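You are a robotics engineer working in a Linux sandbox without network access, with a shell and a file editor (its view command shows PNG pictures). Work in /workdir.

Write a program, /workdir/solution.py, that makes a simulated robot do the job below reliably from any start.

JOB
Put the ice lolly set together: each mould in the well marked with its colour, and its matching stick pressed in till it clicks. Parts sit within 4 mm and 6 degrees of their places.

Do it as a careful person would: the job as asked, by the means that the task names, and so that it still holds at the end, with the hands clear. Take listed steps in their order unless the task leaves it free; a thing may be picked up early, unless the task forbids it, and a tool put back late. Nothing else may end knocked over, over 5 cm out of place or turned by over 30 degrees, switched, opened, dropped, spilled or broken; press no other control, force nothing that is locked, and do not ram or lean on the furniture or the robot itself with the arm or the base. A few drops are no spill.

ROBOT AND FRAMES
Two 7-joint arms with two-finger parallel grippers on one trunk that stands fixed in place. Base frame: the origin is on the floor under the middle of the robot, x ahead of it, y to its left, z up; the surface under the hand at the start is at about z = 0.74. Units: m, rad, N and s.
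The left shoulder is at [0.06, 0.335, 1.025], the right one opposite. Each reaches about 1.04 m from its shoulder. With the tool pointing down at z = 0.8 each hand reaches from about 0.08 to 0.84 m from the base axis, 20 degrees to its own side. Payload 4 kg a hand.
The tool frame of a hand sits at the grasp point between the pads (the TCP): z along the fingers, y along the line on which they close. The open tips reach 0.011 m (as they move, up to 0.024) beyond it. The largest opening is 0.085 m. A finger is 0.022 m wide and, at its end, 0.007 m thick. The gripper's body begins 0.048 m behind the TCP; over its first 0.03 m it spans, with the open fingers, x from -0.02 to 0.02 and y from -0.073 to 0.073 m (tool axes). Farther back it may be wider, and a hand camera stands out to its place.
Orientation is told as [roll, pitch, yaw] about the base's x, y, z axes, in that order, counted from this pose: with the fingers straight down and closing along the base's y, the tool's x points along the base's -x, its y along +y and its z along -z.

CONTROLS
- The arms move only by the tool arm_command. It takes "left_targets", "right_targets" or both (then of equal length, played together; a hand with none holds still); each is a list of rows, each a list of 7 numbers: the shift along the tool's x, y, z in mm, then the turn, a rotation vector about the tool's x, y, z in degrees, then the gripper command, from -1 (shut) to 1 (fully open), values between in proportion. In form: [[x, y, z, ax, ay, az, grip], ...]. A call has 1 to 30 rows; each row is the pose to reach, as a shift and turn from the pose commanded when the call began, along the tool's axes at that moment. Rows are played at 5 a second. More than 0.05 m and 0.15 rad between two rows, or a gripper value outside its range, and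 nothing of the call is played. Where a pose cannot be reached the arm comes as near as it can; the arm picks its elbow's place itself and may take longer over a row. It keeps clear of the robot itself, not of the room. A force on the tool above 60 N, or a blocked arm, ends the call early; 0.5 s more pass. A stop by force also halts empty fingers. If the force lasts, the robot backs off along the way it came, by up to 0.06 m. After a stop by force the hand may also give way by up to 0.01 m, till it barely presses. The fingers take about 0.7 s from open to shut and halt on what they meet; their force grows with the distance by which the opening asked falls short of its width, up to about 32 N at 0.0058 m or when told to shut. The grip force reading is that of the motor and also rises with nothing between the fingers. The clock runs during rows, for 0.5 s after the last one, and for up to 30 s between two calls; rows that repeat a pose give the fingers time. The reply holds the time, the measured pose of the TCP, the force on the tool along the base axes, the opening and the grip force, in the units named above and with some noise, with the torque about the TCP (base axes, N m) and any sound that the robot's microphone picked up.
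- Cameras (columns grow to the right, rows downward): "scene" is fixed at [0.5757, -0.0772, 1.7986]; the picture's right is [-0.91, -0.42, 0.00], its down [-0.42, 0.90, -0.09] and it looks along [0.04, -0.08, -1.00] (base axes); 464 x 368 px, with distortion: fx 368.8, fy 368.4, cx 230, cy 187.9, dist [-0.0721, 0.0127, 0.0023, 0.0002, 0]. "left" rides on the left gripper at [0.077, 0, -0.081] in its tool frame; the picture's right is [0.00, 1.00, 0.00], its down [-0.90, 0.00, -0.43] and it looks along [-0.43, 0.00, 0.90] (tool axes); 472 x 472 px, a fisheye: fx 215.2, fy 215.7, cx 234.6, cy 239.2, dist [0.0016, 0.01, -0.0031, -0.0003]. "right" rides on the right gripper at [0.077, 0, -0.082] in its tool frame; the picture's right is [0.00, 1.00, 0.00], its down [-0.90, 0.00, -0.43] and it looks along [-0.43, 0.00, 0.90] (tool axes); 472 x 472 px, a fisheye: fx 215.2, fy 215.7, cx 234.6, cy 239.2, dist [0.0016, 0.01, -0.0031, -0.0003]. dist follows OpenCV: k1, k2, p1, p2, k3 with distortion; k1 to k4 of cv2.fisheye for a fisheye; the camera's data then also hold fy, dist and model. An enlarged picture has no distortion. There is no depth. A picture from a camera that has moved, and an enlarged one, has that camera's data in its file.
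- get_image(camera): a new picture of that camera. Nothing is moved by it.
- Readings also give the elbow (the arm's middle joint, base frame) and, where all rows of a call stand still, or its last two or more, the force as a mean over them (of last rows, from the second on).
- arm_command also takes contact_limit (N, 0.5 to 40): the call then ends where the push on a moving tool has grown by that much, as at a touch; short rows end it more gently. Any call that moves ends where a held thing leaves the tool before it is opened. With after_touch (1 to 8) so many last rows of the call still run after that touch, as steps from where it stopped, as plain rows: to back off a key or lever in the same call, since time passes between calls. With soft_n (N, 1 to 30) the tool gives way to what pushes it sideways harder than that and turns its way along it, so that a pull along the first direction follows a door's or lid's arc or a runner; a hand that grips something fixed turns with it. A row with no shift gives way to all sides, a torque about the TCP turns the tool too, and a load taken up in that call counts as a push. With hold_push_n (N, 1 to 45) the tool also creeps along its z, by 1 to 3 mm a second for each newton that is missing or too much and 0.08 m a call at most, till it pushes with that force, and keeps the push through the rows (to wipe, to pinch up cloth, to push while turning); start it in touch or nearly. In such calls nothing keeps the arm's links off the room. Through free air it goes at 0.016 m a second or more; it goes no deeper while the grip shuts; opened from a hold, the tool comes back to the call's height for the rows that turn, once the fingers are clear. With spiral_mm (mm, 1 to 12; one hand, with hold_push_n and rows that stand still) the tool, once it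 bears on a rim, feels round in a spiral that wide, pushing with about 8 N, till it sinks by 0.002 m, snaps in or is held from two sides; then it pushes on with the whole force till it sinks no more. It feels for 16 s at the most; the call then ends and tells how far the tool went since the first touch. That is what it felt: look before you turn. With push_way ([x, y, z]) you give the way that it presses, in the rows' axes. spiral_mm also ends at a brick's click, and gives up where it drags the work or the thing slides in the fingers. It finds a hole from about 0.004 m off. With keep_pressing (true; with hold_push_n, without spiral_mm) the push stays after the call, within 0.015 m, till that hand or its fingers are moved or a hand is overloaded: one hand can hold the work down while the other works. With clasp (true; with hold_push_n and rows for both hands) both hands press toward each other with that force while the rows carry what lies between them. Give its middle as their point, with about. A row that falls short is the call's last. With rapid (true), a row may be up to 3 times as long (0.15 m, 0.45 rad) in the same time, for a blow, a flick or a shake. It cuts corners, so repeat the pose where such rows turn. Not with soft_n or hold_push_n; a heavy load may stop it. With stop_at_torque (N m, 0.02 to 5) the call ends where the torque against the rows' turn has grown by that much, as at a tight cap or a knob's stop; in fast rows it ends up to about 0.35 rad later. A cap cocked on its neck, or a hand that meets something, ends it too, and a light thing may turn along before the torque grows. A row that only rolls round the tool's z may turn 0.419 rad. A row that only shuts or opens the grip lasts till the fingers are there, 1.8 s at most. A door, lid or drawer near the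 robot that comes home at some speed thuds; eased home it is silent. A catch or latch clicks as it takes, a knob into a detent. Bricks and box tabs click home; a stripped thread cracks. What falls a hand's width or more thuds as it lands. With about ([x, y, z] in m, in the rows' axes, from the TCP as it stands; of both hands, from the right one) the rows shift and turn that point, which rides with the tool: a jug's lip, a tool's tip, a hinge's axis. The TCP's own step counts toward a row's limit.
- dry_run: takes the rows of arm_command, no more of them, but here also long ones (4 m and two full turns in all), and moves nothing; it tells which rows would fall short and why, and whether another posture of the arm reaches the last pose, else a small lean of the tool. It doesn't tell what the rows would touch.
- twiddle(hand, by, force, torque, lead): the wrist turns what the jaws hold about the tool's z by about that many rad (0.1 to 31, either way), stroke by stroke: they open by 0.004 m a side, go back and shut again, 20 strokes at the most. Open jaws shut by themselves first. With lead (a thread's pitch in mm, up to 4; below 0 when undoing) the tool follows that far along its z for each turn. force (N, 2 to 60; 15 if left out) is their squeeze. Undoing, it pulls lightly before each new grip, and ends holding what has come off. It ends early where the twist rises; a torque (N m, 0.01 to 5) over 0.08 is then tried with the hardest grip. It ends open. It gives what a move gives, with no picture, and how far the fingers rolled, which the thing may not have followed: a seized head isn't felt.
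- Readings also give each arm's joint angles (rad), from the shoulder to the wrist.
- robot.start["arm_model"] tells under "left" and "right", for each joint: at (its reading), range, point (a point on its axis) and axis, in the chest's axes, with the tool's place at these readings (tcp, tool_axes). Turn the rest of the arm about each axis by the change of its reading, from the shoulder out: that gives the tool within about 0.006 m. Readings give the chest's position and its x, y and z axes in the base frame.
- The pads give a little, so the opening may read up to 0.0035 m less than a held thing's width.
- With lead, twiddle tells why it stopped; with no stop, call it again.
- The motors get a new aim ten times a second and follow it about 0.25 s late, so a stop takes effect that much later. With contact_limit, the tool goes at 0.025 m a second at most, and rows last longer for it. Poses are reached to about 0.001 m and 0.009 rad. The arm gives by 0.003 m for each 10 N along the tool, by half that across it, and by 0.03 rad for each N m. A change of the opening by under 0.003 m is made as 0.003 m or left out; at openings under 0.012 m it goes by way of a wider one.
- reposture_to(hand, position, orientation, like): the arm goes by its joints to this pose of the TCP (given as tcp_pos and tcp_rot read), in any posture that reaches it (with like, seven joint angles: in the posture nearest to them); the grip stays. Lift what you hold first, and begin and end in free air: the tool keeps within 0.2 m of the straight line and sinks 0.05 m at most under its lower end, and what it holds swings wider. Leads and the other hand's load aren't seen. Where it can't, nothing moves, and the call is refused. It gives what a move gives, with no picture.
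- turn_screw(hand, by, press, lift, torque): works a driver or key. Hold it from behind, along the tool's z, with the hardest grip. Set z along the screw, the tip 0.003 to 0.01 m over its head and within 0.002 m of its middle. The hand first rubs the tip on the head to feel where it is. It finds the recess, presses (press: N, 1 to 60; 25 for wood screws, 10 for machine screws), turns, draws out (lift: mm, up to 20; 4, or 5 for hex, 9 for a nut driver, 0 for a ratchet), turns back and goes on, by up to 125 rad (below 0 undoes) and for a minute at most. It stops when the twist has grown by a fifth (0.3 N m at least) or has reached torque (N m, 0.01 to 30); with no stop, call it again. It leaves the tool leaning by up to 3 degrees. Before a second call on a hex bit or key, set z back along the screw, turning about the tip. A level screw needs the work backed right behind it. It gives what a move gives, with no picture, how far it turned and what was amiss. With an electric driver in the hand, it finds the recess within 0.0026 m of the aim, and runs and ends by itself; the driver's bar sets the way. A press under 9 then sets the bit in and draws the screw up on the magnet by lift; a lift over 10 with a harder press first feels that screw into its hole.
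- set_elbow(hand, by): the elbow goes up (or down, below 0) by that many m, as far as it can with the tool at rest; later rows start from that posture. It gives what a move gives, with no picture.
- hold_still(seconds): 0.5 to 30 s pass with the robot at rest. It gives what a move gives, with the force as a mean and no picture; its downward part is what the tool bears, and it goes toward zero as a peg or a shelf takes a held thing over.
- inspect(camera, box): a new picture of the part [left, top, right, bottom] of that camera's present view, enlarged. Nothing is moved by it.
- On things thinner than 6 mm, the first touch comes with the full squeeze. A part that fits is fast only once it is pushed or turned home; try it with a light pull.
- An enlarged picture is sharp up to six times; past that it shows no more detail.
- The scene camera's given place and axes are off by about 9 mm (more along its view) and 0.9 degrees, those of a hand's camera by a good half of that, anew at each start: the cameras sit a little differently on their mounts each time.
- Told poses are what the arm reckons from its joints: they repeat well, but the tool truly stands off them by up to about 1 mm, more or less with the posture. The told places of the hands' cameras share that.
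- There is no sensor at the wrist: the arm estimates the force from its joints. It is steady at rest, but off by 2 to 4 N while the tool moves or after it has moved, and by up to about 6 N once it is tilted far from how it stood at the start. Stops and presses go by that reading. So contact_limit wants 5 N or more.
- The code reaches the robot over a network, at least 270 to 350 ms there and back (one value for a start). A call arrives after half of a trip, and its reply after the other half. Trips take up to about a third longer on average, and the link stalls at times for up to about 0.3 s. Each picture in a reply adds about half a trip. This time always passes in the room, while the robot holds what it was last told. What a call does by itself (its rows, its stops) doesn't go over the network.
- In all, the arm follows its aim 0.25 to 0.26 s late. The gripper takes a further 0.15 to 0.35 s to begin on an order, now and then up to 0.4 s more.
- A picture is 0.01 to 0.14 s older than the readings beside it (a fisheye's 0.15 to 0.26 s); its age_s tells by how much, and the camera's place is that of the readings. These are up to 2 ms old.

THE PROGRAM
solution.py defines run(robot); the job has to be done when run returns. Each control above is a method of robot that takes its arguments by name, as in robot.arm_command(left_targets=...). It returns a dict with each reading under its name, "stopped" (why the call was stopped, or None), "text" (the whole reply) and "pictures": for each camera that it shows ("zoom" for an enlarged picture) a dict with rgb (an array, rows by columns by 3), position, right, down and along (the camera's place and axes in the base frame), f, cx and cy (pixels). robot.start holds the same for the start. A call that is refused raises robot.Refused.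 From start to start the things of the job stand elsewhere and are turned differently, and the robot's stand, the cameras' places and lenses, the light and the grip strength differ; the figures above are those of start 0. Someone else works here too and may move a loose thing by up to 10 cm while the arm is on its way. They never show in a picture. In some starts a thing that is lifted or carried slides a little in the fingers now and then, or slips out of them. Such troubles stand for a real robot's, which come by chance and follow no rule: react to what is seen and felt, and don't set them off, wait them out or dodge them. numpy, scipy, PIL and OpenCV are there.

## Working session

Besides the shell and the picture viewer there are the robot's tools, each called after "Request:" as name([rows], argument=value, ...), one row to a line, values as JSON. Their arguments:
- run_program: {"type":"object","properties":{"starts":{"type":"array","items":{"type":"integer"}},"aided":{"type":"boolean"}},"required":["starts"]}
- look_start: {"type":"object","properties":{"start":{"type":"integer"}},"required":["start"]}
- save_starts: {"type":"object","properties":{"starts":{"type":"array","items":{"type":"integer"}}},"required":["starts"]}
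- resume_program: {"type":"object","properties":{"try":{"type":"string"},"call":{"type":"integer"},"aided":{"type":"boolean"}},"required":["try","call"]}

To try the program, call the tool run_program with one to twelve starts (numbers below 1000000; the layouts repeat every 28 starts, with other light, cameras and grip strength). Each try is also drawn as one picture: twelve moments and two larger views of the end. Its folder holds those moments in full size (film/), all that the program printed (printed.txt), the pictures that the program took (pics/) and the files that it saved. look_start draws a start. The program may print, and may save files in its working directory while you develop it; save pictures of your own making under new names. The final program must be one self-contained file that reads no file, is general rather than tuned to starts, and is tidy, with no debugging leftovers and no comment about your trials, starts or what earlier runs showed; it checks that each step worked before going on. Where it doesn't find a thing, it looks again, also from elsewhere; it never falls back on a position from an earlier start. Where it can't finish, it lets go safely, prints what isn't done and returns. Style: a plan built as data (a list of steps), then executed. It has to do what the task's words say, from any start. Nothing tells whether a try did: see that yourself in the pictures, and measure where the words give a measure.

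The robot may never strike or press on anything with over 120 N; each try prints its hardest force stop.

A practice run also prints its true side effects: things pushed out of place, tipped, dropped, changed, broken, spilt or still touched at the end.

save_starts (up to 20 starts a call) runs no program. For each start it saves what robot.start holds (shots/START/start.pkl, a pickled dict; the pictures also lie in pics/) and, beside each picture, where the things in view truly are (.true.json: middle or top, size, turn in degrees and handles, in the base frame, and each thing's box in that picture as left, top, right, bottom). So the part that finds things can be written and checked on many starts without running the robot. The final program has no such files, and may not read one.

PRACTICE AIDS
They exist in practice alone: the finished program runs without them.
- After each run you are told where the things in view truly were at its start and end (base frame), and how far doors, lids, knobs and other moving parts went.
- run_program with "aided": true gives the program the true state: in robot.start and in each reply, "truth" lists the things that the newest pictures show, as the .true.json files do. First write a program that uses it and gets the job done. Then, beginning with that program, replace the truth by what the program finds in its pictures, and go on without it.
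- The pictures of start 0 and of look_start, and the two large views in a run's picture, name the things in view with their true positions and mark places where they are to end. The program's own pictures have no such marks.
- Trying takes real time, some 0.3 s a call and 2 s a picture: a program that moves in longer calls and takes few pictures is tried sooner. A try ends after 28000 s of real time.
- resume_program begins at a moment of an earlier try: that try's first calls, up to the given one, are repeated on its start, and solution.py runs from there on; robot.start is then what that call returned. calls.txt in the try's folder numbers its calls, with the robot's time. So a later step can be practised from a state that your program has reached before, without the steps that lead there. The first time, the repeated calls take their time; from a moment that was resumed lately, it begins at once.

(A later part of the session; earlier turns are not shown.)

```bash
cd /workdir && cat src/a_head.py src/h_grips.py
```

```text
import itertools
from dataclasses import dataclass, replace

import cv2
import numpy as np
from scipy.linalg import block_diag
from scipy.optimize import least_squares
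from scipy.spatial import ConvexHull
from scipy.spatial.transform import Rotation

HANDS = ("left", "right")
COLOURS = ("purple", "blue", "green", "yellow", "orange", "red")
X, Y, Z = np.eye(3)
TOOL_DOWN = np.diag([-1.0, 1.0, -1.0])
TABLE = 0.74
OPEN = 0.085


class Setback(Exception):
    """Something did not go as planned, at a place if that is known; after a new look it can be tried again."""

    def __init__(self, message, place=None):
        super().__init__(message)
        self.place = place


class Hindered(Setback):
    """A step can't be taken as things stand; it may be once others are done."""


# ---------------------------------------------------------------- rigid motions

def turn(vector):
    return Rotation.from_rotvec(vector).as_matrix()


def turn_vector(matrix):
    return Rotation.from_matrix(matrix).as_rotvec()


def frame(position=(0, 0, 0), axes=None):
    pose = np.eye(4)
    pose[:3, 3] = position
    if axes is not None:
        pose[:3, :3] = axes
    return pose


def level(x, y, yaw, z=TABLE):
    return frame((x, y, z), turn(yaw * Z))


def nudge(vector):
    """A small motion: three shifts, then a rotation vector."""
    return frame(vector[:3], turn(vector[3:6]))


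def as_vector(pose):
    return np.r_[pose[:3, 3], turn_vector(pose[:3, :3])]


def inverse(pose):
    axes = pose[:3, :3].T
    return frame(-axes @ pose[:3, 3], axes)


def carry(pose, points):
    return np.asarray(points) @ pose[:3, :3].T + pose[:3, 3]


def shifted(pose, vector):
    return frame(vector) @ pose


def gap(a, b):
    """Distance and angle between two poses."""
    cosine = (np.sum(a[:3, :3] * b[:3, :3]) - 1) / 2
    return np.linalg.norm(a[:3, 3] - b[:3, 3]), np.arccos(np.clip(cosine, -1, 1))


def between(a, b, share):
    spin = turn(share * turn_vector(b[:3, :3] @ a[:3, :3].T))
    return frame(a[:3, 3] + share * (b[:3, 3] - a[:3, 3]), spin @ a[:3, :3])


def unit(vector):
    return vector / np.maximum(np.linalg.norm(vector, axis=-1, keepdims=True), 1e-12)


def heading(pose):
    return np.arctan2(pose[1, 0], pose[0, 0])


def wrap(angle):
    return (angle + np.pi) % (2 * np.pi) - np.pi


def many_turns(axis, angles):
    """Rotation matrices about one unit axis, for an array of angles."""
    cross = np.cross(np.eye(3), axis)
    sine, cosine = np.sin(angles)[..., None, None], np.cos(angles)[..., None, None]
    return np.eye(3) + sine * cross + (1 - cosine) * (cross @ cross)


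# ---------------------------------------------------------------- choosing grips and stops on the way

@dataclass(eq=False)
class Grip:
    """A way to hold a part, and how unwelcome it is.

    Grasp is the tool's pose in the part's frame. Aim is that pose before the fingers close: where it
    differs, they come on askew and turn the part on the table as they close."""
    grasp: np.ndarray
    aim: np.ndarray
    width: float
    opening: float
    cost: float


# Part, closing axis, width, height on the part's axis, fingertips past that point (all mm), and the cost
# of each tilt (degrees from the part's axis; below 0 the camera is on the side of the part's foot).
GRIP_TABLE = [
    ("mould", X, 49.5, -16, 0, {-25: 0, -36: 0.1, -14: 0.4, 0: 1.2, 18: 1.5, 34: 1.8}),
    ("mould", Y, 25.6, -16, 0, {-25: 0, -36: 0.1, -14: 0.4, 0: 1.2, 18: 1.5, 34: 1.8}),
    ("mould", X, 49.5, -12, 2, {-48: 0.5, -60: 0.9}),
    ("mould", Y, 25.6, -12, 8, {-48: 0.5, -60: 0.9}),
    ("mould", X, 48, -24, 6, {-75: 1.2, -90: 1.2, -110: 1.2, 70: 1.5, 90: 1.2, 110: 1.2}),
    ("mould", Y, 24, -24, 10, {-75: 1.2, -90: 1.2, -110: 1.2, 70: 1.5, 90: 1.2, 110: 1.2}),
    ("mould", X, 44, -68, 1, {-135: 1.5, 135: 1.5}),
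    ("stick", X, 28, 18, 1, {-50: 0, -58: 0.2, -44: 0.4}),
    ("stick", X, 28, 21, 2.5, {-66: 0.6, -75: 1.2}),
    ("stick", X, 28, 24, 11, {-30: 0, -15: 0.3, 0: 0.6, 18: 1.2, 34: 1.5}),
    ("stick", X, 28, 23, 4.5, {-90: 0.5, -106: 0.5, 75: 1.0, 90: 0.6, 106: 0.5}),
    ("stick", X, 28, 29, 2, {-122: 0.9, 122: 0.9}),
    ("stick", Y, 12, 25, 11, {-42: 0.3, -30: 0.2, -15: 0.4, 0: 0.7, 18: 1.3, 34: 1.6}),
    ("stick", Y, 12, 26, 6, {-55: 0.8, -75: 1.2, -90: 1.2, 75: 1.2, 90: 1.2}),
    ("stick", X, 57.6, 1.7, 7, {-75: 1.6, -90: 1.4, -106: 1.4, -130: 1.5, 75: 1.6, 90: 1.4, 106: 1.4, 130: 1.5}),
    ("stick", X, 12, -30, 9, {-80: 2, -106: 1.8, -130: 1.8, -148: 2, 80: 2, 106: 1.8, 130: 1.8, 148: 2}),
    ("stick", X, 12, -48, 7, {-80: 2.3, -106: 2.1, -130: 2.1, -150: 2.3, 80: 2.3, 106: 2.1, 130: 2.1, 150: 2.3}),
    ("stick", X, 12, -54, 4, {-106: 2.6, -118: 2.6, -132: 2.6, 106: 2.6, 118: 2.6, 132: 2.6}),
]
SKEWS = {-48: (-45, -25, 25, 45)}
NEAR = 0.045
GIVE = 0.002
LIFTS = {"table": 0.05, "rim": 0.11, "seat": 0.11}


def grips_for(kind):
    grips = []
    for part, closing, width, height, past, costs in GRIP_TABLE:
        skews = np.radians([0, *SKEWS.get(height, ())])
        for tilt, side, skew in itertools.product(costs if part == kind else (), (0, np.pi), skews):
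            axes = turn((side + closing[0] * np.pi / 2) * Z) @ turn(np.radians(tilt) * Y) @ TOOL_DOWN
            back = frame((past / 1000 - tip_reach(width / 1000)) * Z)
            up = RESTS[kind][0][2, :3] * (1, np.sign(-axes[1, 2]), 1)
            grasp, aim = (frame(mm(0, 0, height), turn(angle * up) @ axes) @ back for angle in (0, skew))
            opening = (width + 11 + 45 * abs(skew)) / 1000
            grips.append(Grip(grasp, aim, width / 1000, opening, costs[tilt] + 1.5 * abs(skew)))
    return grips


def backed(tools, distance):
    return tools @ frame(-distance * Z)


def hovering(tools):
    """Where the empty hand comes to a grip from, and leaves it by."""
    return shifted(backed(tools, 0.075), 0.03 * Z)


@dataclass
class Move:
    """One carry of a part: by which hand and grip, to what sort of place, and to what pose there."""
    hand: str
    grip: Grip
    place: str
    pose: np.ndarray


class Planner:
    """Finds the next carry of a part: to its seat, or to a stop from where another grip will do that."""

    def __init__(self, pilot, scene):
        self.pilot, self.scene = pilot, scene
        self.grips = {kind: grips_for(kind) for kind in RESTS}
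        self.failed = []

    def ways(self, hand, tools, place):
        """The cost and the postures of the arm at grips, over them, and backed away from them."""
        return self.pilot.postures(hand, np.stack([tools, shifted(tools, LIFTS[place] * Z), hovering(tools)], axis=1))

    def costs(self, tools, grip, place, obstacles, slack=0.0):
        """For each tool pose and hand, the cost of taking or leaving a part; endless where it can't be done."""
        costs = np.full((len(tools), len(HANDS)), np.inf)
        boxes = hand_boxes(grip.opening, grip.width)
        rows = np.flatnonzero((tools[:, 2, 2] < -0.1) & (clearance(tools, boxes, [TABLE_TOP], 0.002) > 0.001 - slack))
        if len(rows):
            costs[rows] = np.array([self.ways(hand, tools[rows], place)[0] for hand in HANDS]).T
            rows = np.flatnonzero(np.isfinite(costs).any(axis=1))
        if len(rows):
            tools = tools[rows]
            path = np.stack([*(backed(tools, back) for back in (0, 0.015, 0.03, NEAR)), hovering(tools),
                             *(shifted(tools, up * Z) for up in (0.02, 0.045, 0.075))], axis=1)
            room = clearance(path, boxes, obstacles[1:], 0.008).min(axis=1)
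            costs[rows] += np.where(room > 0.0005 - slack, 150 * (0.008 - room), np.inf)[:, None]
        return costs

    def pick_costs(self, part, grip, obstacles):
        """The cost for each hand of taking a part with a grip where it is."""
        aim = part.pose @ grip.aim
        if not np.allclose(grip.aim, grip.grasp):
            turned = aim @ inverse(grip.grasp)
            if abs(turned[2, 2] - part.pose[2, 2]) > 0.1 or clearance(turned, SOLIDS[part.kind], obstacles[1:]) < 0:
                return np.full(len(HANDS), np.inf)
        return self.costs(aim[None], grip, "table", obstacles)[0]

    def perches(self, part):
        """A stick can wait askew on the rim of its own mould, far enough off the middle not to be gripped."""
        if part.kind == "mould":
            return []
        return [self.scene.seat(part) @ frame(mm(x, 0, 6), turn(np.radians(yaw) * Z))
                for yaw in (-60, -45, 45, 60, 90) for x in (-8, 8)]

    def spots(self, rests, obstacles):
        """Poses on free stretches of the table, for a part that rests in one of the given ways."""
        points = np.array(list(itertools.product(np.arange(0.38, 0.75, 0.03), np.arange(-0.65, 0.36, 0.03), [TABLE])))
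        room = box_distance(points + 0.02 * Z, obstacles[1:]).min(axis=1)
        merit = np.minimum(room, 0.15) - 0.15 * np.linalg.norm(points[:, :2] - (0.52, -0.05), axis=1)
        chosen = []
        for i in np.argsort(-merit):
            if room[i] > 0.08 and len(chosen) < 8 and all(np.linalg.norm(points[i] - other) > 0.11 for other in chosen):
                chosen.append(points[i])
        yaws = np.arange(12) * np.pi / 6
        return [level(*point[:2], yaw) @ rest for point in chosen for yaw in yaws for rest in rests]

    def way_out(self, load, held):
        """A carry that ends with the held part's lowest point on the table, tilted as it is now; or None."""
        obstacles = self.scene.obstacles()
        rest = frame((held.pose[2, 3] - held.corners()[:, 2].min()) * Z, held.pose[:3, :3])
        poses = np.reshape(self.spots([rest], obstacles), (-1, 4, 4))
        costs = self.costs(poses @ load.grip.grasp, load.grip, "table", obstacles, GIVE)[:, HANDS.index(load.hand)]
        return Move(load.hand, load.grip, "table", poses[costs.argmin()]) if np.isfinite(costs).any() else None

    def hindrance(self, sticks, others):
        """How much harder some sticks are to press in once the others stand in their moulds."""
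        extra = [solid for other in others for solid in moved(self.scene.seat(other), SOLIDS["stick"])]
        total = 0
        for stick, (sign, added) in itertools.product(sticks, ((1, extra), (-1, []))):
            obstacles, seat = self.scene.obstacles(without=stick) + added, self.scene.seat(stick)
            total += sign * min(4, *(grip.cost + self.costs((seat @ grip.grasp)[None], grip, "seat", obstacles).min()
                                     for grip in self.grips["stick"][:6]))
        return total

    def next_move(self, part, load=None, places=("seat", "rim", "table"), away_from=None):
        """The best next carry of a part, from where it lies or from the hand; None if there is none.

        From the hand, or to get away from another part, any free stretch of the table will do."""
        obstacles = self.scene.obstacles(without=part)
        avoided = [] if away_from is None else [(frame(away_from.middle()), np.full(3, 0.1))]
        grips = self.grips[part.kind] + ([load.grip] if load else [])
        own = np.array([[grip.cost + sum(0.5 * (hand == move.hand) + (grip is move.grip) for move in self.failed)
                         for grip in grips] for hand in HANDS])
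        if load:
            entry = np.full((len(HANDS), len(grips)), np.inf)
            entry[HANDS.index(load.hand), -1] = 0
            own[:, -1] = np.inf
        else:
            entry = np.array([self.pick_costs(part, grip, obstacles) for grip in grips]).T + own
        to_go = np.full_like(entry, np.inf)
        stops = np.empty(entry.shape, object)
        rests = RESTS[part.kind][:2 if part.kind == "mould" else 1]
        layers = [("seat", 0, lambda: [self.scene.seat(part)]), ("rim", 3, lambda: self.perches(part)),
                  ("table", 3, lambda: self.spots(rests, obstacles + avoided))]
        for place, price, find in layers:
            found = find() if place in places and np.isfinite(entry).any() else []
            if not found:
                continue
            poses = np.array([pose @ twin for pose in found for twin in (np.eye(4), HALF_TURN)])
            costs = np.full((len(poses), *entry.shape), np.inf)
            for column, grip in enumerate(grips):
                if np.isfinite(entry[:, column]).any() or grip.cost < 1:
                    slack = GIVE if load and grip is load.grip else 0
                    costs[..., column] = self.costs(poses @ grip.grasp, grip, place, obstacles, slack)
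            for _ in range(2):
                onward = 0 if place == "seat" else price + (costs + own + to_go).min(axis=(1, 2), keepdims=True)
                totals = costs + (np.minimum(onward, 50) if (load or avoided) and place == "table" else onward)
                for index in map(tuple, np.argwhere(totals.min(axis=0) < to_go)):
                    best = totals[(slice(None), *index)].argmin()
                    to_go[index], stops[index] = totals[(best, *index)], (place, poses[best])
            if (entry + to_go).min() < 4.5:
                break
        self.last_cost = (entry + to_go).min()  #DEV
        if not np.isfinite(entry + to_go).any():
            return None
        row, column = np.unravel_index(np.argmin(entry + to_go), entry.shape)
        return Move(HANDS[row], grips[column], *stops[row, column])

    def clearing_move(self, part):
        """The loose part nearest to another that can be taken away from it, and that carry; or None."""
        loose = [other for other in self.scene.parts.values() if other is not part and other.pose is not None
                 and not other.seated and not self.scene.started(other)]
        distances = [box_distance(other.corners(), part.boxes()).min() for other in loose]
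        for i in np.argsort(distances):
            move = distances[i] < 0.11 and self.next_move(loose[i], places=("table",), away_from=part)
            if move:
                return loose[i], move
        return None
```

```bash
cd /workdir && cat src/j_job.py
```

```text
# ---------------------------------------------------------------- the steps

SURVEY = {"left": (0.40, 0.08), "right": (-0.74, -0.48, -0.22)}
ABOVE_SEAT = {"mould": 0.056, "stick": 0.085}
# How far a held part may be off along and about the tool's axes: as gripped, after a slide, and after a swing.
FIRM = (0.0012, 0.0012, 0.0012, 0.015, 0.015, 0.015)
SLID = (0.005, 0.002, 0.005, 0.03, 0.06, 0.03)
SWUNG = (0.008, 0.002, 0.008, 0.05, 0.3, 0.05)
# Tries at pressing a stick home: shifts across and along the fingers' closing line (mm), and the first force (N).
PRESSES = [(0, 0, 14), (3.5, 0, 14), (-3.5, 0, 14), (0, 3, 14), (0, -3, 14), (0, 0, 26), (6.5, 0, 14), (-6.5, 0, 14)]


class Job:
    """The steps of the job. Each checks its own outcome and raises a Setback where that is amiss."""

    def __init__(self, robot):
        self.body, self.scene = Body(robot), Scene()
        self.pilot = Pilot(self.body, self.scene)
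        self.planner = Planner(self.pilot, self.scene)
        self.views = []
        self.cleared = set()

    # ------------------------------------------------------------ looking

    def held_part(self):
        return self.body.load.part if self.body.load else None

    def sweep(self, offset=0.0):
        """Pictures of the whole table, from both hands in turn."""
        views = []
        for hand in HANDS:
            self.pilot.make_room_for(hand)
            stops = [(0.42, y, 0.05) for y in SURVEY[hand][::-1]] + [(0.64, y, 0.3) for y in SURVEY[hand]]
            for x, y, lean in stops:
                height = 1.04 if self.body.holds(hand) else 1.0
                self.pilot.travel(hand, leaning((x - offset / 2, y + offset * SIDE[hand], height), -0.3, lean))
                views.append(self.body.look(hand))
        return views

    def look_around(self, point, count=3):
        """Pictures of one place from several sides."""
        hands = sorted(HANDS, key=lambda hand: -SIDE[hand] * point[1] + 0.3 * (hand in self.pilot.parked))
        for hand in hands:
            poses = self.pilot.viewpoints(hand, point, count)
            if len(poses) == count:
                self.pilot.make_room_for(hand)
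                views = []
                for pose in poses:
                    self.pilot.travel(hand, pose)
                    views.append(self.body.look(hand))
                return views
        return []

    def survey(self):
        """Looks over the table till the stand is found."""
        for offset in (0, -0.1, 0.08):
            self.views = self.sweep(offset)
            found = find_stand(self.views)
            if found is not None:
                self.scene.stand.pose, self.scene.well_colours = found
                return
        raise Setback("the stand is nowhere to be seen")

    def calibrate(self, hand):
        """Learns how a hand's camera sits on its mount, from several looks at the stand's labels."""
        body, scene = self.body, self.scene
        self.pilot.make_room_for(hand)
        views = [view for view in self.views if view.camera == hand]
        for pose in self.pilot.viewpoints(hand, carry(scene.stand.pose, LABELS.mean(axis=0)), 4):
            self.pilot.travel(hand, pose)
            views.append(body.look(hand, scene.stand.corners()))
        found = find_mount(views, scene.stand.pose, scene.well_colours)
        if found is None:
            self.survey()
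            raise Setback(f"the {hand} camera's views of the stand don't agree")
        body.mounts[hand], scene.stand.pose = found
        for view in views:
            view.pose = view.told @ body.mounts[hand]

    def locate(self, views=None):
        """Finds all things in the views. Those still missing are looked for closely, then all over the table."""
        scene = self.scene
        views = self.views if views is None else views
        for offset in (None, 0, -0.1):
            views = views if offset is None else self.sweep(offset)
            scene.refresh(views, self.held_part())
            for thing in scene.missing(self.held_part()):
                for place in scene.hints(thing, views)[:2]:
                    if thing.pose is None and not scene.stand_lost:
                        scene.refresh(self.look_around(place), self.held_part())
            wanted = [thing for thing in scene.missing(self.held_part()) if thing.kind != "holder" or offset is None]
            if not wanted and not scene.stand_lost:
                break
        if scene.stand_lost:
            raise Setback("the stand is nowhere to be seen")
        scene.sure = True

    def review(self, place=None):
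        """Looks again at the things round a place, or at everything."""
        self.scene.sure = False
        self.locate(self.sweep() if place is None else self.look_around(place))

    def check_round(self, hand, point):
        """Makes sure that the things round a point are still where they were."""
        doubted = [thing for thing in self.scene.doubts(self.body.look(hand), point) if thing not in self.cleared]
        if doubted:
            self.cleared.update(doubted)
            raise Setback(f"the {doubted[0]} is not where it was", doubted[0].middle())

    def measure(self, hand, thing):
        """Corrects a thing's pose from an enlarged picture, unless too little of it shows there."""
        fit = self.scene.fit(thing, [self.body.look(hand, thing.corners())], reach=0.008)
        log('measure', thing, fit, thing.pose)  #DEV
        if fit.seen < 0.08:
            return
        if fit.agree < 0.55:
            raise Setback(f"the {thing} is not to be seen where it was", thing.middle())
        if thing.kind == "stand":
            self.scene.place_stand(fit.pose)
        else:
            thing.pose = fit.pose

    def measure_load(self):
        """Finds how the held part sits in the fingers; tells whether the picture leaves no doubt of that."""
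        body, load = self.body, self.body.load
        tool, held = body.pose(load.hand), body.held()
        view = body.look(load.hand, held.corners(), past_load=False)
        twins = [thing for thing in self.scene.known() if thing.colour == held.colour]

        def fit_from(guess, spread, reach=0.007):
            return fit_pose({held.colour: PIECES[held.kind]}, [view], guess, spread, reach, twins, tool[:3, :3])

        best, slid = fit_from(held.pose, FIRM, 0.004), fit_from(held.pose, SLID)
        if slid.agree > best.agree + 0.03:
            best = slid
        pads = tool @ frame(0.012 * Z)
        for angle, slip in itertools.product((0, 0.3, -0.3, 0.6, -0.6, 1, -1), (0, 0.01)) if best.agree < 0.66 else ():
            swung = fit_from(shifted(pads @ frame(axes=turn(angle * Y)) @ inverse(pads) @ held.pose, -slip * Z), SWUNG)
            if swung.holds(max(0.7, best.agree + 0.05), 0.1):
                best = swung
        log('in hand', held, best, held.pose)  #DEV
        if best.holds(0.55):
            load.grip = replace(load.grip, grasp=inverse(best.pose) @ tool)
        return best.agree >= 0.55 or best.seen < 0.06

    # ------------------------------------------------------------ taking and leaving

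    def withdraw(self, hand, opening):
        """Opens the fingers and draws the hand back the way it came."""
        body = self.body
        body.load = None
        body.grip(hand, opening)
        tool = body.pose(hand)
        body.go(hand, backed(tool, NEAR), pace=0.012)
        body.slide(hand, hovering(tool))

    def pick(self, part, move):
        body, hand, grip = self.body, move.hand, move.grip
        self.pilot.make_room_for(hand)
        planned = part.pose @ grip.aim
        posture = self.planner.ways(hand, planned[None], "table")[1][0, 2]
        body.grip(hand, grip.opening)
        self.pilot.travel(hand, hovering(planned), posture)
        self.check_round(hand, part.middle())
        self.measure(hand, part)
        body.go(hand, backed(part.pose @ grip.aim, NEAR))
        self.measure(hand, part)
        aim = part.pose @ grip.aim
        if gap(aim, planned)[0] > 0.004 and np.isinf(self.planner.pick_costs(
                part, grip, self.scene.obstacles(without=part))[HANDS.index(hand)]):
            body.go(hand, hovering(aim))
            return
        body.go(hand, backed(aim, 0.035))
        body.slide(hand, aim, contact_limit=7)
        if gap(body.pose(hand), aim)[0] < 0.003:
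            body.grip(hand, 0)
        log('grip', body.width(hand), grip.width, gap(body.pose(hand), aim), body.readings['stopped'])  #DEV
        if abs(body.width(hand) - grip.width + 0.001) > 0.004:
            self.withdraw(hand, grip.opening)
            raise Setback(f"the fingers did not close on the {part}", part.middle())
        place = part.middle()
        started = self.scene.started(part)
        body.load, part.pose, part.seated = Load(hand, part, grip), None, False
        if started:
            body.sounds.clear()
            self.square_up(hand, move.pose)
            self.press_home(hand, move.pose)
            self.leave_in(part, hand)
            return
        if not body.slide(hand, shifted(body.pose(hand), LIFTS["table"] * Z), contact_limit=15):
            self.withdraw(hand, grip.opening)
            raise Setback(f"the {part} is caught on something", place)
        self.measure_load()

    def carry_over(self, move):
        """Brings the held part over its next place."""
        tool = move.pose @ self.body.load.grip.grasp
        posture = self.planner.ways(move.hand, tool[None], move.place)[1][0, 1]
        self.pilot.make_room_for(move.hand)
        self.pilot.travel(move.hand, shifted(tool, LIFTS[move.place] * Z), posture)
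        self.check_round(move.hand, move.pose[:3, 3])

    def still_fits(self, move, pose):
        """Whether the held part can be left at a pose the way it now sits in the fingers."""
        grip = self.body.load.grip
        costs = self.planner.costs((pose @ grip.grasp)[None], grip, move.place, self.scene.obstacles(), GIVE)
        return np.isfinite(costs[0, HANDS.index(move.hand)])

    def lower(self, hand, pose, beyond, limit):
        """Lowers the held part till it bears on something; tells how far over a pose it then is."""
        tool = pose @ self.body.load.grip.grasp
        self.body.bear(hand, shifted(tool, -beyond * Z), limit)
        log('lower %.1f' % (1000 * (self.body.pose(hand)[2, 3] - tool[2, 3])), self.body.readings[hand + '_force'], bool(self.body.readings['stopped']), ''.join(self.body.sounds[-2:]))  #DEV
        return self.body.pose(hand)[2, 3] - tool[2, 3]

    def set_down(self, part, move):
        """Leaves the held part on a free stretch of the table."""
        body, hand = self.body, move.hand
        if self.measure_load() and not self.still_fits(move, move.pose):
            return
        body.slide(hand, shifted(move.pose @ body.load.grip.grasp, 0.008 * Z), pace=0.012, contact_limit=7)
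        self.lower(hand, move.pose, 0.003, 6)
        part.pose = move.pose
        self.withdraw(hand, body.load.grip.opening)
        self.measure(hand, part)

    def line_up(self, part, move):
        """Brings the held part right over its seat; tells whether it can go in the way it sits in the fingers."""
        body, scene, hand = self.body, self.scene, move.hand
        offset = inverse(scene.seat(part)) @ move.pose
        for attempt in range(4):
            if not self.measure_load():
                return False
            if attempt == 0 or part.kind == "mould":
                self.measure(hand, scene.stand)
            if part.kind == "stick":
                self.measure(hand, scene.parts["mould", part.colour])
            move.pose = scene.seat(part) @ offset
            if not self.still_fits(move, move.pose):
                return False
            over = shifted(move.pose @ body.load.grip.grasp, ABOVE_SEAT[part.kind] * Z)
            distance, angle = gap(body.pose(hand), over)
            body.go(hand, over)
            if distance < 0.004 and angle < 0.06:
                break
        return True

    def drop_in(self, hand, pose):
        """Lowers a mould into its well, or a stick onto its mould's rim; tells whether it went all the way."""
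        tool = pose @ self.body.load.grip.grasp
        self.body.slide(hand, shifted(tool, 0.008 * Z), contact_limit=7)
        return self.body.pose(hand)[2, 3] < tool[2, 3] + 0.012 and self.lower(hand, pose, 0.004, 6) < 0.004

    def start_in(self, hand, pose):
        """Lowers a stick's blade into its mould; tells whether it passed the rim."""
        tool = pose @ self.body.load.grip.grasp
        self.body.slide(hand, shifted(tool, GRIPPED * Z), contact_limit=7)
        return self.body.pose(hand)[2, 3] < tool[2, 3] + GRIPPED + 0.008

    def square_up(self, hand, pose):
        """Brings a held stick whose blade is in its mould over a pose, with its plug just clear of the rim."""
        body = self.body
        tool = pose @ body.load.grip.grasp
        height = body.pose(hand)[2, 3] - tool[2, 3]
        body.slide(hand, shifted(body.pose(hand), max(0.01 - height, 0) * Z), pace=0.002)
        body.slide(hand, shifted(tool, max(0.01, height) * Z), pace=0.002, contact_limit=10)

    def press_home(self, hand, pose):
        """Presses the held stick down till it clicks: harder if it is in the mould, aside if it is on the rim."""
        side = self.body.pose(hand)[:3, 1]
        for attempt, (across, along, force) in enumerate(PRESSES):
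            aim = shifted(pose, (across * np.cross(side, Z) + along * side) / 1000)
            if attempt:
                self.square_up(hand, aim)
            for limit in (force, force + 14):
                height = self.lower(hand, aim, 0.003 + limit / 2200, limit)
                if self.body.heard_click():
                    return
                if 0.0035 < height < 0.009:
                    break

    def leave_in(self, part, hand):
        """Lets go of a part in the stand, and checks how it sits."""
        part.pose = self.body.held().pose
        try:
            self.withdraw(hand, self.body.load.grip.opening)
        finally:
            part.clicked |= self.body.heard_click()
        self.scene.settle(part)
        self.measure(hand, part)
        self.scene.settle(part)

    def fit_in(self, part, move):
        """Puts the held part into its seat, or a stick on its mould's rim, and lets it go."""
        body, hand = self.body, move.hand
        pressed = part.kind == "stick" and move.place == "seat"
        for shift in ((0, 0), (0, 0), (2, 0), (-2, 0), (0, 2), (0, -2)):
            if not self.line_up(part, move):
                break
            body.sounds.clear()
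            if (self.start_in if pressed else self.drop_in)(hand, move.pose @ frame(mm(*shift, 0))):
                if pressed:
                    self.press_home(hand, move.pose)
                self.leave_in(part, hand)
                return
            body.go(hand, shifted(move.pose @ body.load.grip.grasp, ABOVE_SEAT[part.kind] * Z))
        body.go(hand, shifted(move.pose @ body.load.grip.grasp, LIFTS["seat"] * Z))
        if self.still_fits(move, move.pose):
            self.put_aside()

    def put_aside(self):
        """Leaves whatever is held on the table."""
        body, planner = self.body, self.planner
        for _ in range(4):
            load = body.load
            if load is None:
                return
            move = planner.next_move(load.part, load, places=("table",)) or planner.way_out(load, body.held())
            if move:
                self.carry_over(move)
                self.set_down(load.part, move)
        if body.load is not None:
            raise Hindered(f"there is no room to put the {body.load.part} down")

    def carry_out(self, part, move):
        """Takes a part up, or puts the held one at its next place; a carry that fails is less liked from then on."""
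        log('MOVE', part, bool(self.body.load), move, self.planner.last_cost, self.body.readings['t'])  #DEV
        self.planner.failed.append(move)
        if self.body.load is None:
            self.pick(part, move)
        else:
            self.carry_over(move)
            (self.set_down if move.place == "table" else self.fit_in)(part, move)
        self.planner.failed.pop()

    def make_way(self, part):
        """Moves what may keep a part from being taken to its place: the part itself, if held, or a neighbour."""
        if self.body.load is None:
            clearing = self.planner.clearing_move(part)
            if clearing is None:
                raise Hindered(f"there is no way to bring the {part} to its place")
            self.carry_out(*clearing)
            if self.body.load is not None:
                self.carry_out(*clearing)
        self.put_aside()

    def seat(self, kind, colour):
        """Brings a part to its seat, by way of other stops where no one grip will do."""
        body, scene = self.body, self.scene
        part = scene.parts[kind, colour]
        if self.held_part() not in (None, part):
            self.put_aside()
        move = None
        for _ in range(14):
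            if part.seated:
                self.planner.failed, self.cleared = [], set()
                return
            if kind == "stick" and not scene.parts["mould", colour].seated:
                raise Hindered(f"the {colour} mould is not in its well")
            if part.pose is None and body.load is None:
                raise Setback(f"the {part} is nowhere to be seen")
            if move is None or body.load is None or not self.still_fits(move, move.pose):
                places = ("seat",) if scene.started(part) else ("seat", "rim", "table")
                move = self.planner.next_move(part, body.load, places)
            if move is None:
                self.make_way(part)
            else:
                self.carry_out(part, move)
        raise Hindered(f"the {part} does not go into its place")

    def inspect(self):
        """Looks the finished set over from several sides."""
        self.put_aside()
        self.review(self.scene.stand.middle() + 0.06 * Z)

    def park(self):
        self.put_aside()
        for hand in sorted(HANDS, key=self.pilot.parked.__contains__):
            self.pilot.park(hand)


# ---------------------------------------------------------------- the plan

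PREPARATION = [("survey",), ("calibrate", "right"), ("calibrate", "left"), ("locate",)]


def assembly_plan(job):
    """The steps that are still to do: the moulds, once more those that were hindered, then the sticks,
    first in the row that the other would hinder."""
    scene = job.scene
    rows = [[scene.parts["stick", colour] for colour in scene.well_colours[row]] for row in (slice(3), slice(3, 6))]
    if job.planner.hindrance(*rows[::-1]) > job.planner.hindrance(*rows):
        rows.reverse()
    moulds = [scene.parts["mould", colour] for colour in COLOURS]
    parts = [*moulds, *moulds, *rows[0][::-1], *rows[1][::-1]]
    return [("seat", part.kind, part.colour) for part in parts if not part.seated] + [("inspect",)]


def attempt(job, step, tries=5):
    """Takes one step, and after a setback again with a new look; tells whether it was done."""
    setback = None
    for _ in range(tries):
        try:
            if setback is not None and step[0] in ("seat", "inspect"):
                job.review(getattr(setback, "place", None))
            getattr(job, step[0])(*step[1:])
            return True
        except Exception as error:
            setback = error
            if not isinstance(error, Setback): print(traceback.format_exc())  #DEV
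            print(f"{' '.join(step)}: {error}")
            if isinstance(error, Hindered):
                break
    return False


def run(robot):
    job = Job(robot)
    parts = job.scene.parts.values()
    ready = all(attempt(job, step) for step in PREPARATION)
    for rounds_left in (2, 1, 0):
        for step in assembly_plan(job) if ready else ():
            attempt(job, step)
        ready = ready and rounds_left and not all(part.seated for part in parts) and attempt(job, ("review",))
    attempt(job, ("park",))
    left = [str(part) for part in parts if not part.seated]
    print(f"Not in place: {', '.join(left)}." if left else "All moulds are in their wells, and all sticks clicked in.")
```

```bash
cd /workdir && cat src/c_shapes.py src/f_body.py
```

```text
# ---------------------------------------------------------------- shapes

def mm(*values):
    return np.array(values, float) / 1000


def box(low, high):
    """A box from two corners in mm, as (pose, half size)."""
    low, high = mm(*low), mm(*high)
    return frame((low + high) / 2), np.abs(high - low) / 2


def moved(pose, boxes):
    return [(pose @ place, half) for place, half in boxes]


def loft(*sections):
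    """Corners of a convex body through rounded rectangles (z, half x, half y, radius), in mm."""
    arc = np.linspace(0, np.pi / 2, 3)
    corners = []
    for z, a, b, r in sections:
        quarter = np.c_[a - r + r * np.cos(arc), b - r + r * np.sin(arc), np.full(3, z)]
        corners += [quarter * (i, j, 1) for i in (-1, 1) for j in (-1, 1)]
    return np.unique(np.concatenate(corners), axis=0) / 1000


def tongue(root, end, root_half, end_half, radius, half_thickness):
    """Corners of a flat plate along z with a rounded end, in mm."""
    way, arc = np.sign(end - root), np.linspace(0, np.pi / 2, 5)
    corners = []
    for inset, y in ((0, half_thickness - 0.7), (0.7, half_thickness)):
        x = np.r_[root_half - inset, end_half - radius + (radius - inset) * np.cos(arc)]
        z = np.r_[root, end - way * radius + way * (radius - inset) * np.sin(arc)]
        corners += [np.c_[i * x, np.full(6, j * y), z] for i in (-1, 1) for j in (-1, 1)]
    return np.concatenate(corners) / 1000


# A mould's frame lies in its rim and a stick's under its cap, so they coincide once it is pressed in.
# The frames of the stand, a holder and the leaflet lie on the table.
PIECES = {
    "mould": [loft((0, 24.2, 12.3, 4), (-0.8, 24.95, 13, 4.5), (-83.2, 20.5, 8.85, 4.5), (-84, 19.8, 8.2, 4))],
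    "stick": [loft((0, 28, 16, 1), (0.8, 28.8, 16.8, 1.8), (2.65, 28.8, 16.8, 1.8), (3.45, 28, 16, 1)),
              tongue(3.45, 41.4, 10.7, 13.8, 7.7, 5.65), tongue(-6, -62.1, 5.9, 5.9, 4.9, 2),
              loft((0, 22.9, 11.5, 1), (-6, 19.7, 8.4, 1))],
    "holder": [loft((4, 30, 90, 0), (64, 30, 90, 0))],
}
SHEET = frame(axes=turn(np.radians(62) * X))
SOLIDS = {
    "mould": [box((-25, -13, -40), (25, 13, 0)), box((-23, -11, -85), (23, 11, -40))],
    "stick": [box((-29, -17, 0), (29, 17, 3.5)), box((-14, -6, 3.5), (14, 6, 42)),
              box((-6, -2, -62), (6, 2, -6)), box((-22, -10, -6), (22, 10, 0))],
    "holder": [box((-34, -94, 0), (34, 94, 4)), box((-30, -90, 4), (30, 90, 64))],
    "stand": [box((-118, -68, 0), (118, 68, 40))],
    "leaflet": moved(SHEET, [box((-230, -10, -120), (230, 320, 15))]),
}
WELLS = np.array([mm(x, y, 40) for y in (36, -30) for x in (-75, 0, 75)])
LABELS = WELLS - mm(0, 25, 0)
LABEL = np.array([mm(-20, -6, 0), mm(20, -6, 0), mm(20, 6, 0), mm(-20, 6, 0)])
SEAT_HEIGHT = 0.049
GRIPPED = 0.042
PATCHES = carry(SHEET, [mm(x, y, 0) for y in (82, 44) for x in (88, 132, 176)])
HALF_TURN = frame(axes=turn(np.pi * Z))

# How a part can lie on the table, the steadiest ways first.
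RESTS = {
    "mould": [frame(mm(0, 0, 85)), frame(mm(0, 40, 13), turn(np.radians(-87.2) * X)),
              frame(mm(40, 0, 25), turn(np.radians(87) * Y)), frame(axes=turn(np.pi * X))],
    "stick": [frame(mm(0, 0, 17.3), turn(np.radians(106.1) * X)),
              frame(mm(0, 0, 16.5), turn(np.radians(76.5) * X))],
}

TABLE_TOP = box((190, -1000, 640), (1250, 700, 740))
ROOM = [box((-100, -460, 600), (180, 460, 750)), box((-130, -60, 750), (-10, 60, 1900)),
        box((0, 275, 750), (120, 395, 950)), box((0, -395, 750), (120, -275, 950)),
        box((950, -1000, 740), (1250, 700, 1600))]
ANYTHING = box((220, -900, 740), (950, 600, 875))


def tip_reach(width):
    """How far the fingertips stand beyond the TCP at an opening."""
    return np.sqrt(0.0571 ** 2 - (width / 2 - 0.0049) ** 2) - 0.0325


def finger_boxes(width, closed=None):
    """The fingers at an opening, or all that they sweep on their way to the closed one."""
    closed = width if closed is None else closed
    outer, inner, tip = 500 * width, 500 * closed, 1000 * tip_reach(closed)
    return [box((x, side * near, tip - high), (-x, side * (outer + far), tip - low))
            for side in (1, -1)
            for x, near, far, high, low in ((11, inner, 7.5, 38, 0), (11, inner + 7, 16, 42, 10),
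                                            (20, inner + 4, 31, 64, 36))]


def hand_boxes(width, closed=None):
    links = max(68, 500 * width + 34)
    return finger_boxes(width, closed) + [
        box((-23, -links, -92), (23, links, -32)), box((-43, -48, -165), (43, 48, -83)),
        box((55, -19, -125), (101, 19, -70)), box((30, -52, -183), (81, 52, -132)),
        box((-67, -25, -145), (-38, 25, -95)), box((-48, -48, -310), (48, 48, -165))]


def stacked(boxes):
    return np.array([pose for pose, _ in boxes]), np.array([half for _, half in boxes])


def box_distance(points, boxes):
    """Distances from points (any shape by 3) to each of the boxes."""
    poses, halves = stacked(boxes)
    offsets = np.einsum("bi,bij->bj", poses[:, :3, 3], poses[:, :3, :3])
    local = (points @ np.hstack(poses[:, :3, :3])).reshape(*points.shape[:-1], -1, 3) - offsets
    return np.linalg.norm(np.maximum(np.abs(local) - halves, 0), axis=-1)


def clearance(poses, boxes, obstacles, enough=0.03):
    """For each pose, the least gap between the boxes carried there and the obstacles, up to enough."""
    places, halves = stacked(boxes)
    fixed, sizes = stacked(obstacles)
    moving = np.reshape(poses, (-1, 1, 4, 4)) @ places
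    near = box_distance(moving[..., :3, 3], obstacles) < np.linalg.norm(halves, axis=1)[:, None] + enough
    i, j, k = np.nonzero(near)
    one, other = moving[i, j, :3, :3], fixed[k, :3, :3]
    rows, other_rows = one.transpose(0, 2, 1), other.transpose(0, 2, 1)
    crossed = np.cross(rows[:, :, None], other_rows[:, None] + 1e-6).reshape(-1, 9, 3)
    axes = unit(np.concatenate([rows, other_rows, crossed], axis=1))
    apart = (np.abs(axes @ (moving[i, j, :3, 3:] - fixed[k, :3, 3:]))
             - np.abs(axes @ one) @ halves[j, :, None] - np.abs(axes @ other) @ sizes[k, :, None])
    gaps = np.full(len(moving), float(enough))
    np.minimum.at(gaps, i, apart.max(axis=(1, 2)))
    return gaps.reshape(np.shape(poses)[:-2])


# ---------------------------------------------------------------- the robot

@dataclass(eq=False)
class Thing:
    kind: str
    colour: str = ""
    pose: np.ndarray = None
    seated: bool = False
    clicked: bool = False

    def __str__(self):
        return f"{self.colour} {self.kind}".strip()

    def boxes(self):
        return moved(self.pose, SOLIDS[self.kind])

    def pieces(self):
        return [carry(self.pose, piece) for piece in PIECES[self.kind]]

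    def middle(self):
        return np.mean([pose[:3, 3] for pose, _ in self.boxes()], axis=0)

    def corners(self):
        return carry(self.pose, PLATE) if self.kind == "stand" else np.concatenate(self.pieces())


@dataclass
class Load:
    """A part in a hand; the grip tells how it sat there at the last look."""
    hand: str
    part: Thing
    grip: "Grip"


class Body:
    """The robot's controls in terms of poses, with its newest readings."""

    def __init__(self, robot):
        self.robot = robot
        self.readings = dict(robot.start)
        chest = np.array(robot.start["chest position"])
        self.arms = {hand: Arm(robot.start["arm_model"][hand], chest) for hand in HANDS}
        pictures = robot.start["pictures"]
        self.tints = {camera: grey_balance(picture["rgb"]) for camera, picture in pictures.items()}
        self.mounts = {camera: np.eye(4) for camera in pictures}
        self.lenses = {hand: View(pictures[hand], hand, self.tints[hand]) for hand in HANDS}
        self.cameras = {hand: inverse(self.pose(hand)) @ self.lenses[hand].told for hand in HANDS}
        self.openings = dict.fromkeys(HANDS, OPEN)
        self.load = None
        self.sounds = []

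    def pose(self, hand):
        axes = Rotation.from_euler("xyz", self.readings[f"{hand}_tcp_rot"]).as_matrix() @ TOOL_DOWN
        return frame(self.readings[f"{hand}_tcp_pos"], axes)

    def posture(self, hand):
        return np.array(self.readings[f"{hand}_joint angles"])

    def width(self, hand):
        return max(self.readings[f"{hand}_width"], 0.0)

    def holds(self, hand):
        return self.load is not None and self.load.hand == hand

    def held(self):
        """The part in the hand, where it is now."""
        load = self.load
        return Thing(load.part.kind, load.part.colour, self.pose(load.hand) @ inverse(load.grip.grasp))

    def boxes(self, hand):
        """The hand and what it holds, in the tool's frame."""
        held = moved(inverse(self.load.grip.grasp), SOLIDS[self.load.part.kind]) if self.holds(hand) else []
        return hand_boxes(self.width(hand)) + held

    def note(self, reply):
        """Takes in a reply; a held part that has left the fingers is a setback."""
        self.readings.update(reply)
        self.sounds.append(str(reply.get("heard", "")))
        if self.load is not None and self.width(self.load.hand) < 0.002:
            part, below = self.load.part, np.r_[self.held().middle()[:2], TABLE + 0.03]
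            self.load = None
            raise Setback(f"the {part} slipped out of the fingers", below)
        return reply

    def heard_click(self):
        return any(word in sound for sound in self.sounds for word in ("snap", "click"))

    def play(self, hand, rows, **stops):
        grip = 2 * self.openings[hand] / OPEN - 1
        targets = [[float(value) for value in (*(1000 * row[:3]), *np.degrees(row[3:]), grip)] for row in rows]
        try:
            return self.note(self.robot.arm_command(**{f"{hand}_targets": targets}, **stops))
        except self.robot.Refused as refusal:
            raise Setback(f"a move was refused: {refusal}") from refusal

    def slide(self, hand, goal, pace=0.025, **stops):
        """Moves the tool straight to a pose; tells whether it came there without a stop."""
        way = as_vector(inverse(self.pose(hand)) @ goal)
        needed = max(np.linalg.norm(way[:3]) / pace, np.linalg.norm(way[3:]) / 0.1)
        count = int(np.clip(np.ceil(needed), 1, 28))
        rows = [way * min(i / count, 1) for i in range(1, count + 3)]
        return not self.play(hand, rows, **stops)["stopped"]

    def go(self, hand, goal, **options):
        if not self.slide(hand, goal, **options):
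            raise Setback(f"the {hand} hand was stopped: {self.readings['stopped']}")
        if gap(self.pose(hand), goal)[0] > 0.008:
            raise Setback(f"the {hand} hand fell short of its aim")

    def bear(self, hand, goal, limit):
        """Moves slowly towards a pose till the tool bears on something, and leaves no push on it."""
        if self.slide(hand, goal, pace=0.002, contact_limit=limit):
            self.play(hand, [as_vector(inverse(goal) @ self.pose(hand))] * 2)

    def follow(self, hand, poses):
        """Takes the tool through closely spaced poses; tells whether the arm kept up with them."""
        for first in range(0, len(poses), 24):
            stretch = poses[first:first + 24]
            rows = [as_vector(inverse(self.pose(hand)) @ pose) for pose in stretch]
            if self.play(hand, rows + rows[-1:])["stopped"]:
                raise Setback(f"the {hand} hand was stopped: {self.readings['stopped']}")
            if np.any(np.array(gap(self.pose(hand), stretch[-1])) > (0.01, 0.04)):
                return False
        return True

    def grip(self, hand, width):
        if abs(width - self.openings[hand]) > 0.001:
            self.openings[hand] = width
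            self.play(hand, [np.zeros(6)])

    def swing(self, hand, posture):
        """Goes by the joints to a posture; tells whether the robot agreed to."""
        goal = self.arms[hand].forward(posture)[0][0]
        angles = Rotation.from_matrix(goal[:3, :3] @ TOOL_DOWN).as_euler("xyz")
        try:
            reply = self.robot.reposture_to(hand=hand, position=goal[:3, 3].tolist(),
                                            orientation=angles.tolist(), like=posture.tolist())
        except self.robot.Refused:
            return False
        if self.note(reply)["stopped"]:
            raise Setback(f"the {hand} arm was stopped: {reply['stopped']}")
        return True

    def look(self, hand, points=None, past_load=True):
        """A picture from a hand's camera: all of it, or enlarged round some points."""
        if points is None:
            reply, name = self.robot.get_image(camera=hand), hand
        else:
            lens = self.lenses[hand]
            pixels = lens.project(points, self.pose(hand) @ self.cameras[hand] @ self.mounts[hand])
            low, high = pixels.min(axis=0), pixels.max(axis=0)
            size = np.array(lens.paint.shape[::-1]) - 1
            half = np.clip((high - low).max() / 2 + 18, 45, 150)
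            middle = np.clip((low + high) / 2, half, size - half)
            corners = [int(value) for value in (*(middle - half), *(middle + half))]
            reply, name = self.robot.inspect(camera=hand, box=corners), "zoom"
        self.note(reply)
        view = View(reply["pictures"][name], hand, self.tints[hand], self.mounts[hand])
        view.blinds = moved(self.pose(hand), finger_boxes(self.width(hand)) + [box((-20, -66, -92), (20, 66, -46))])
        if self.load is not None and past_load:
            view.blinds += [(pose, half + 0.003) for pose, half in self.held().boxes()]
            view.paint[view.covered_by(self.held().pieces())] = UNSURE
        return view
```

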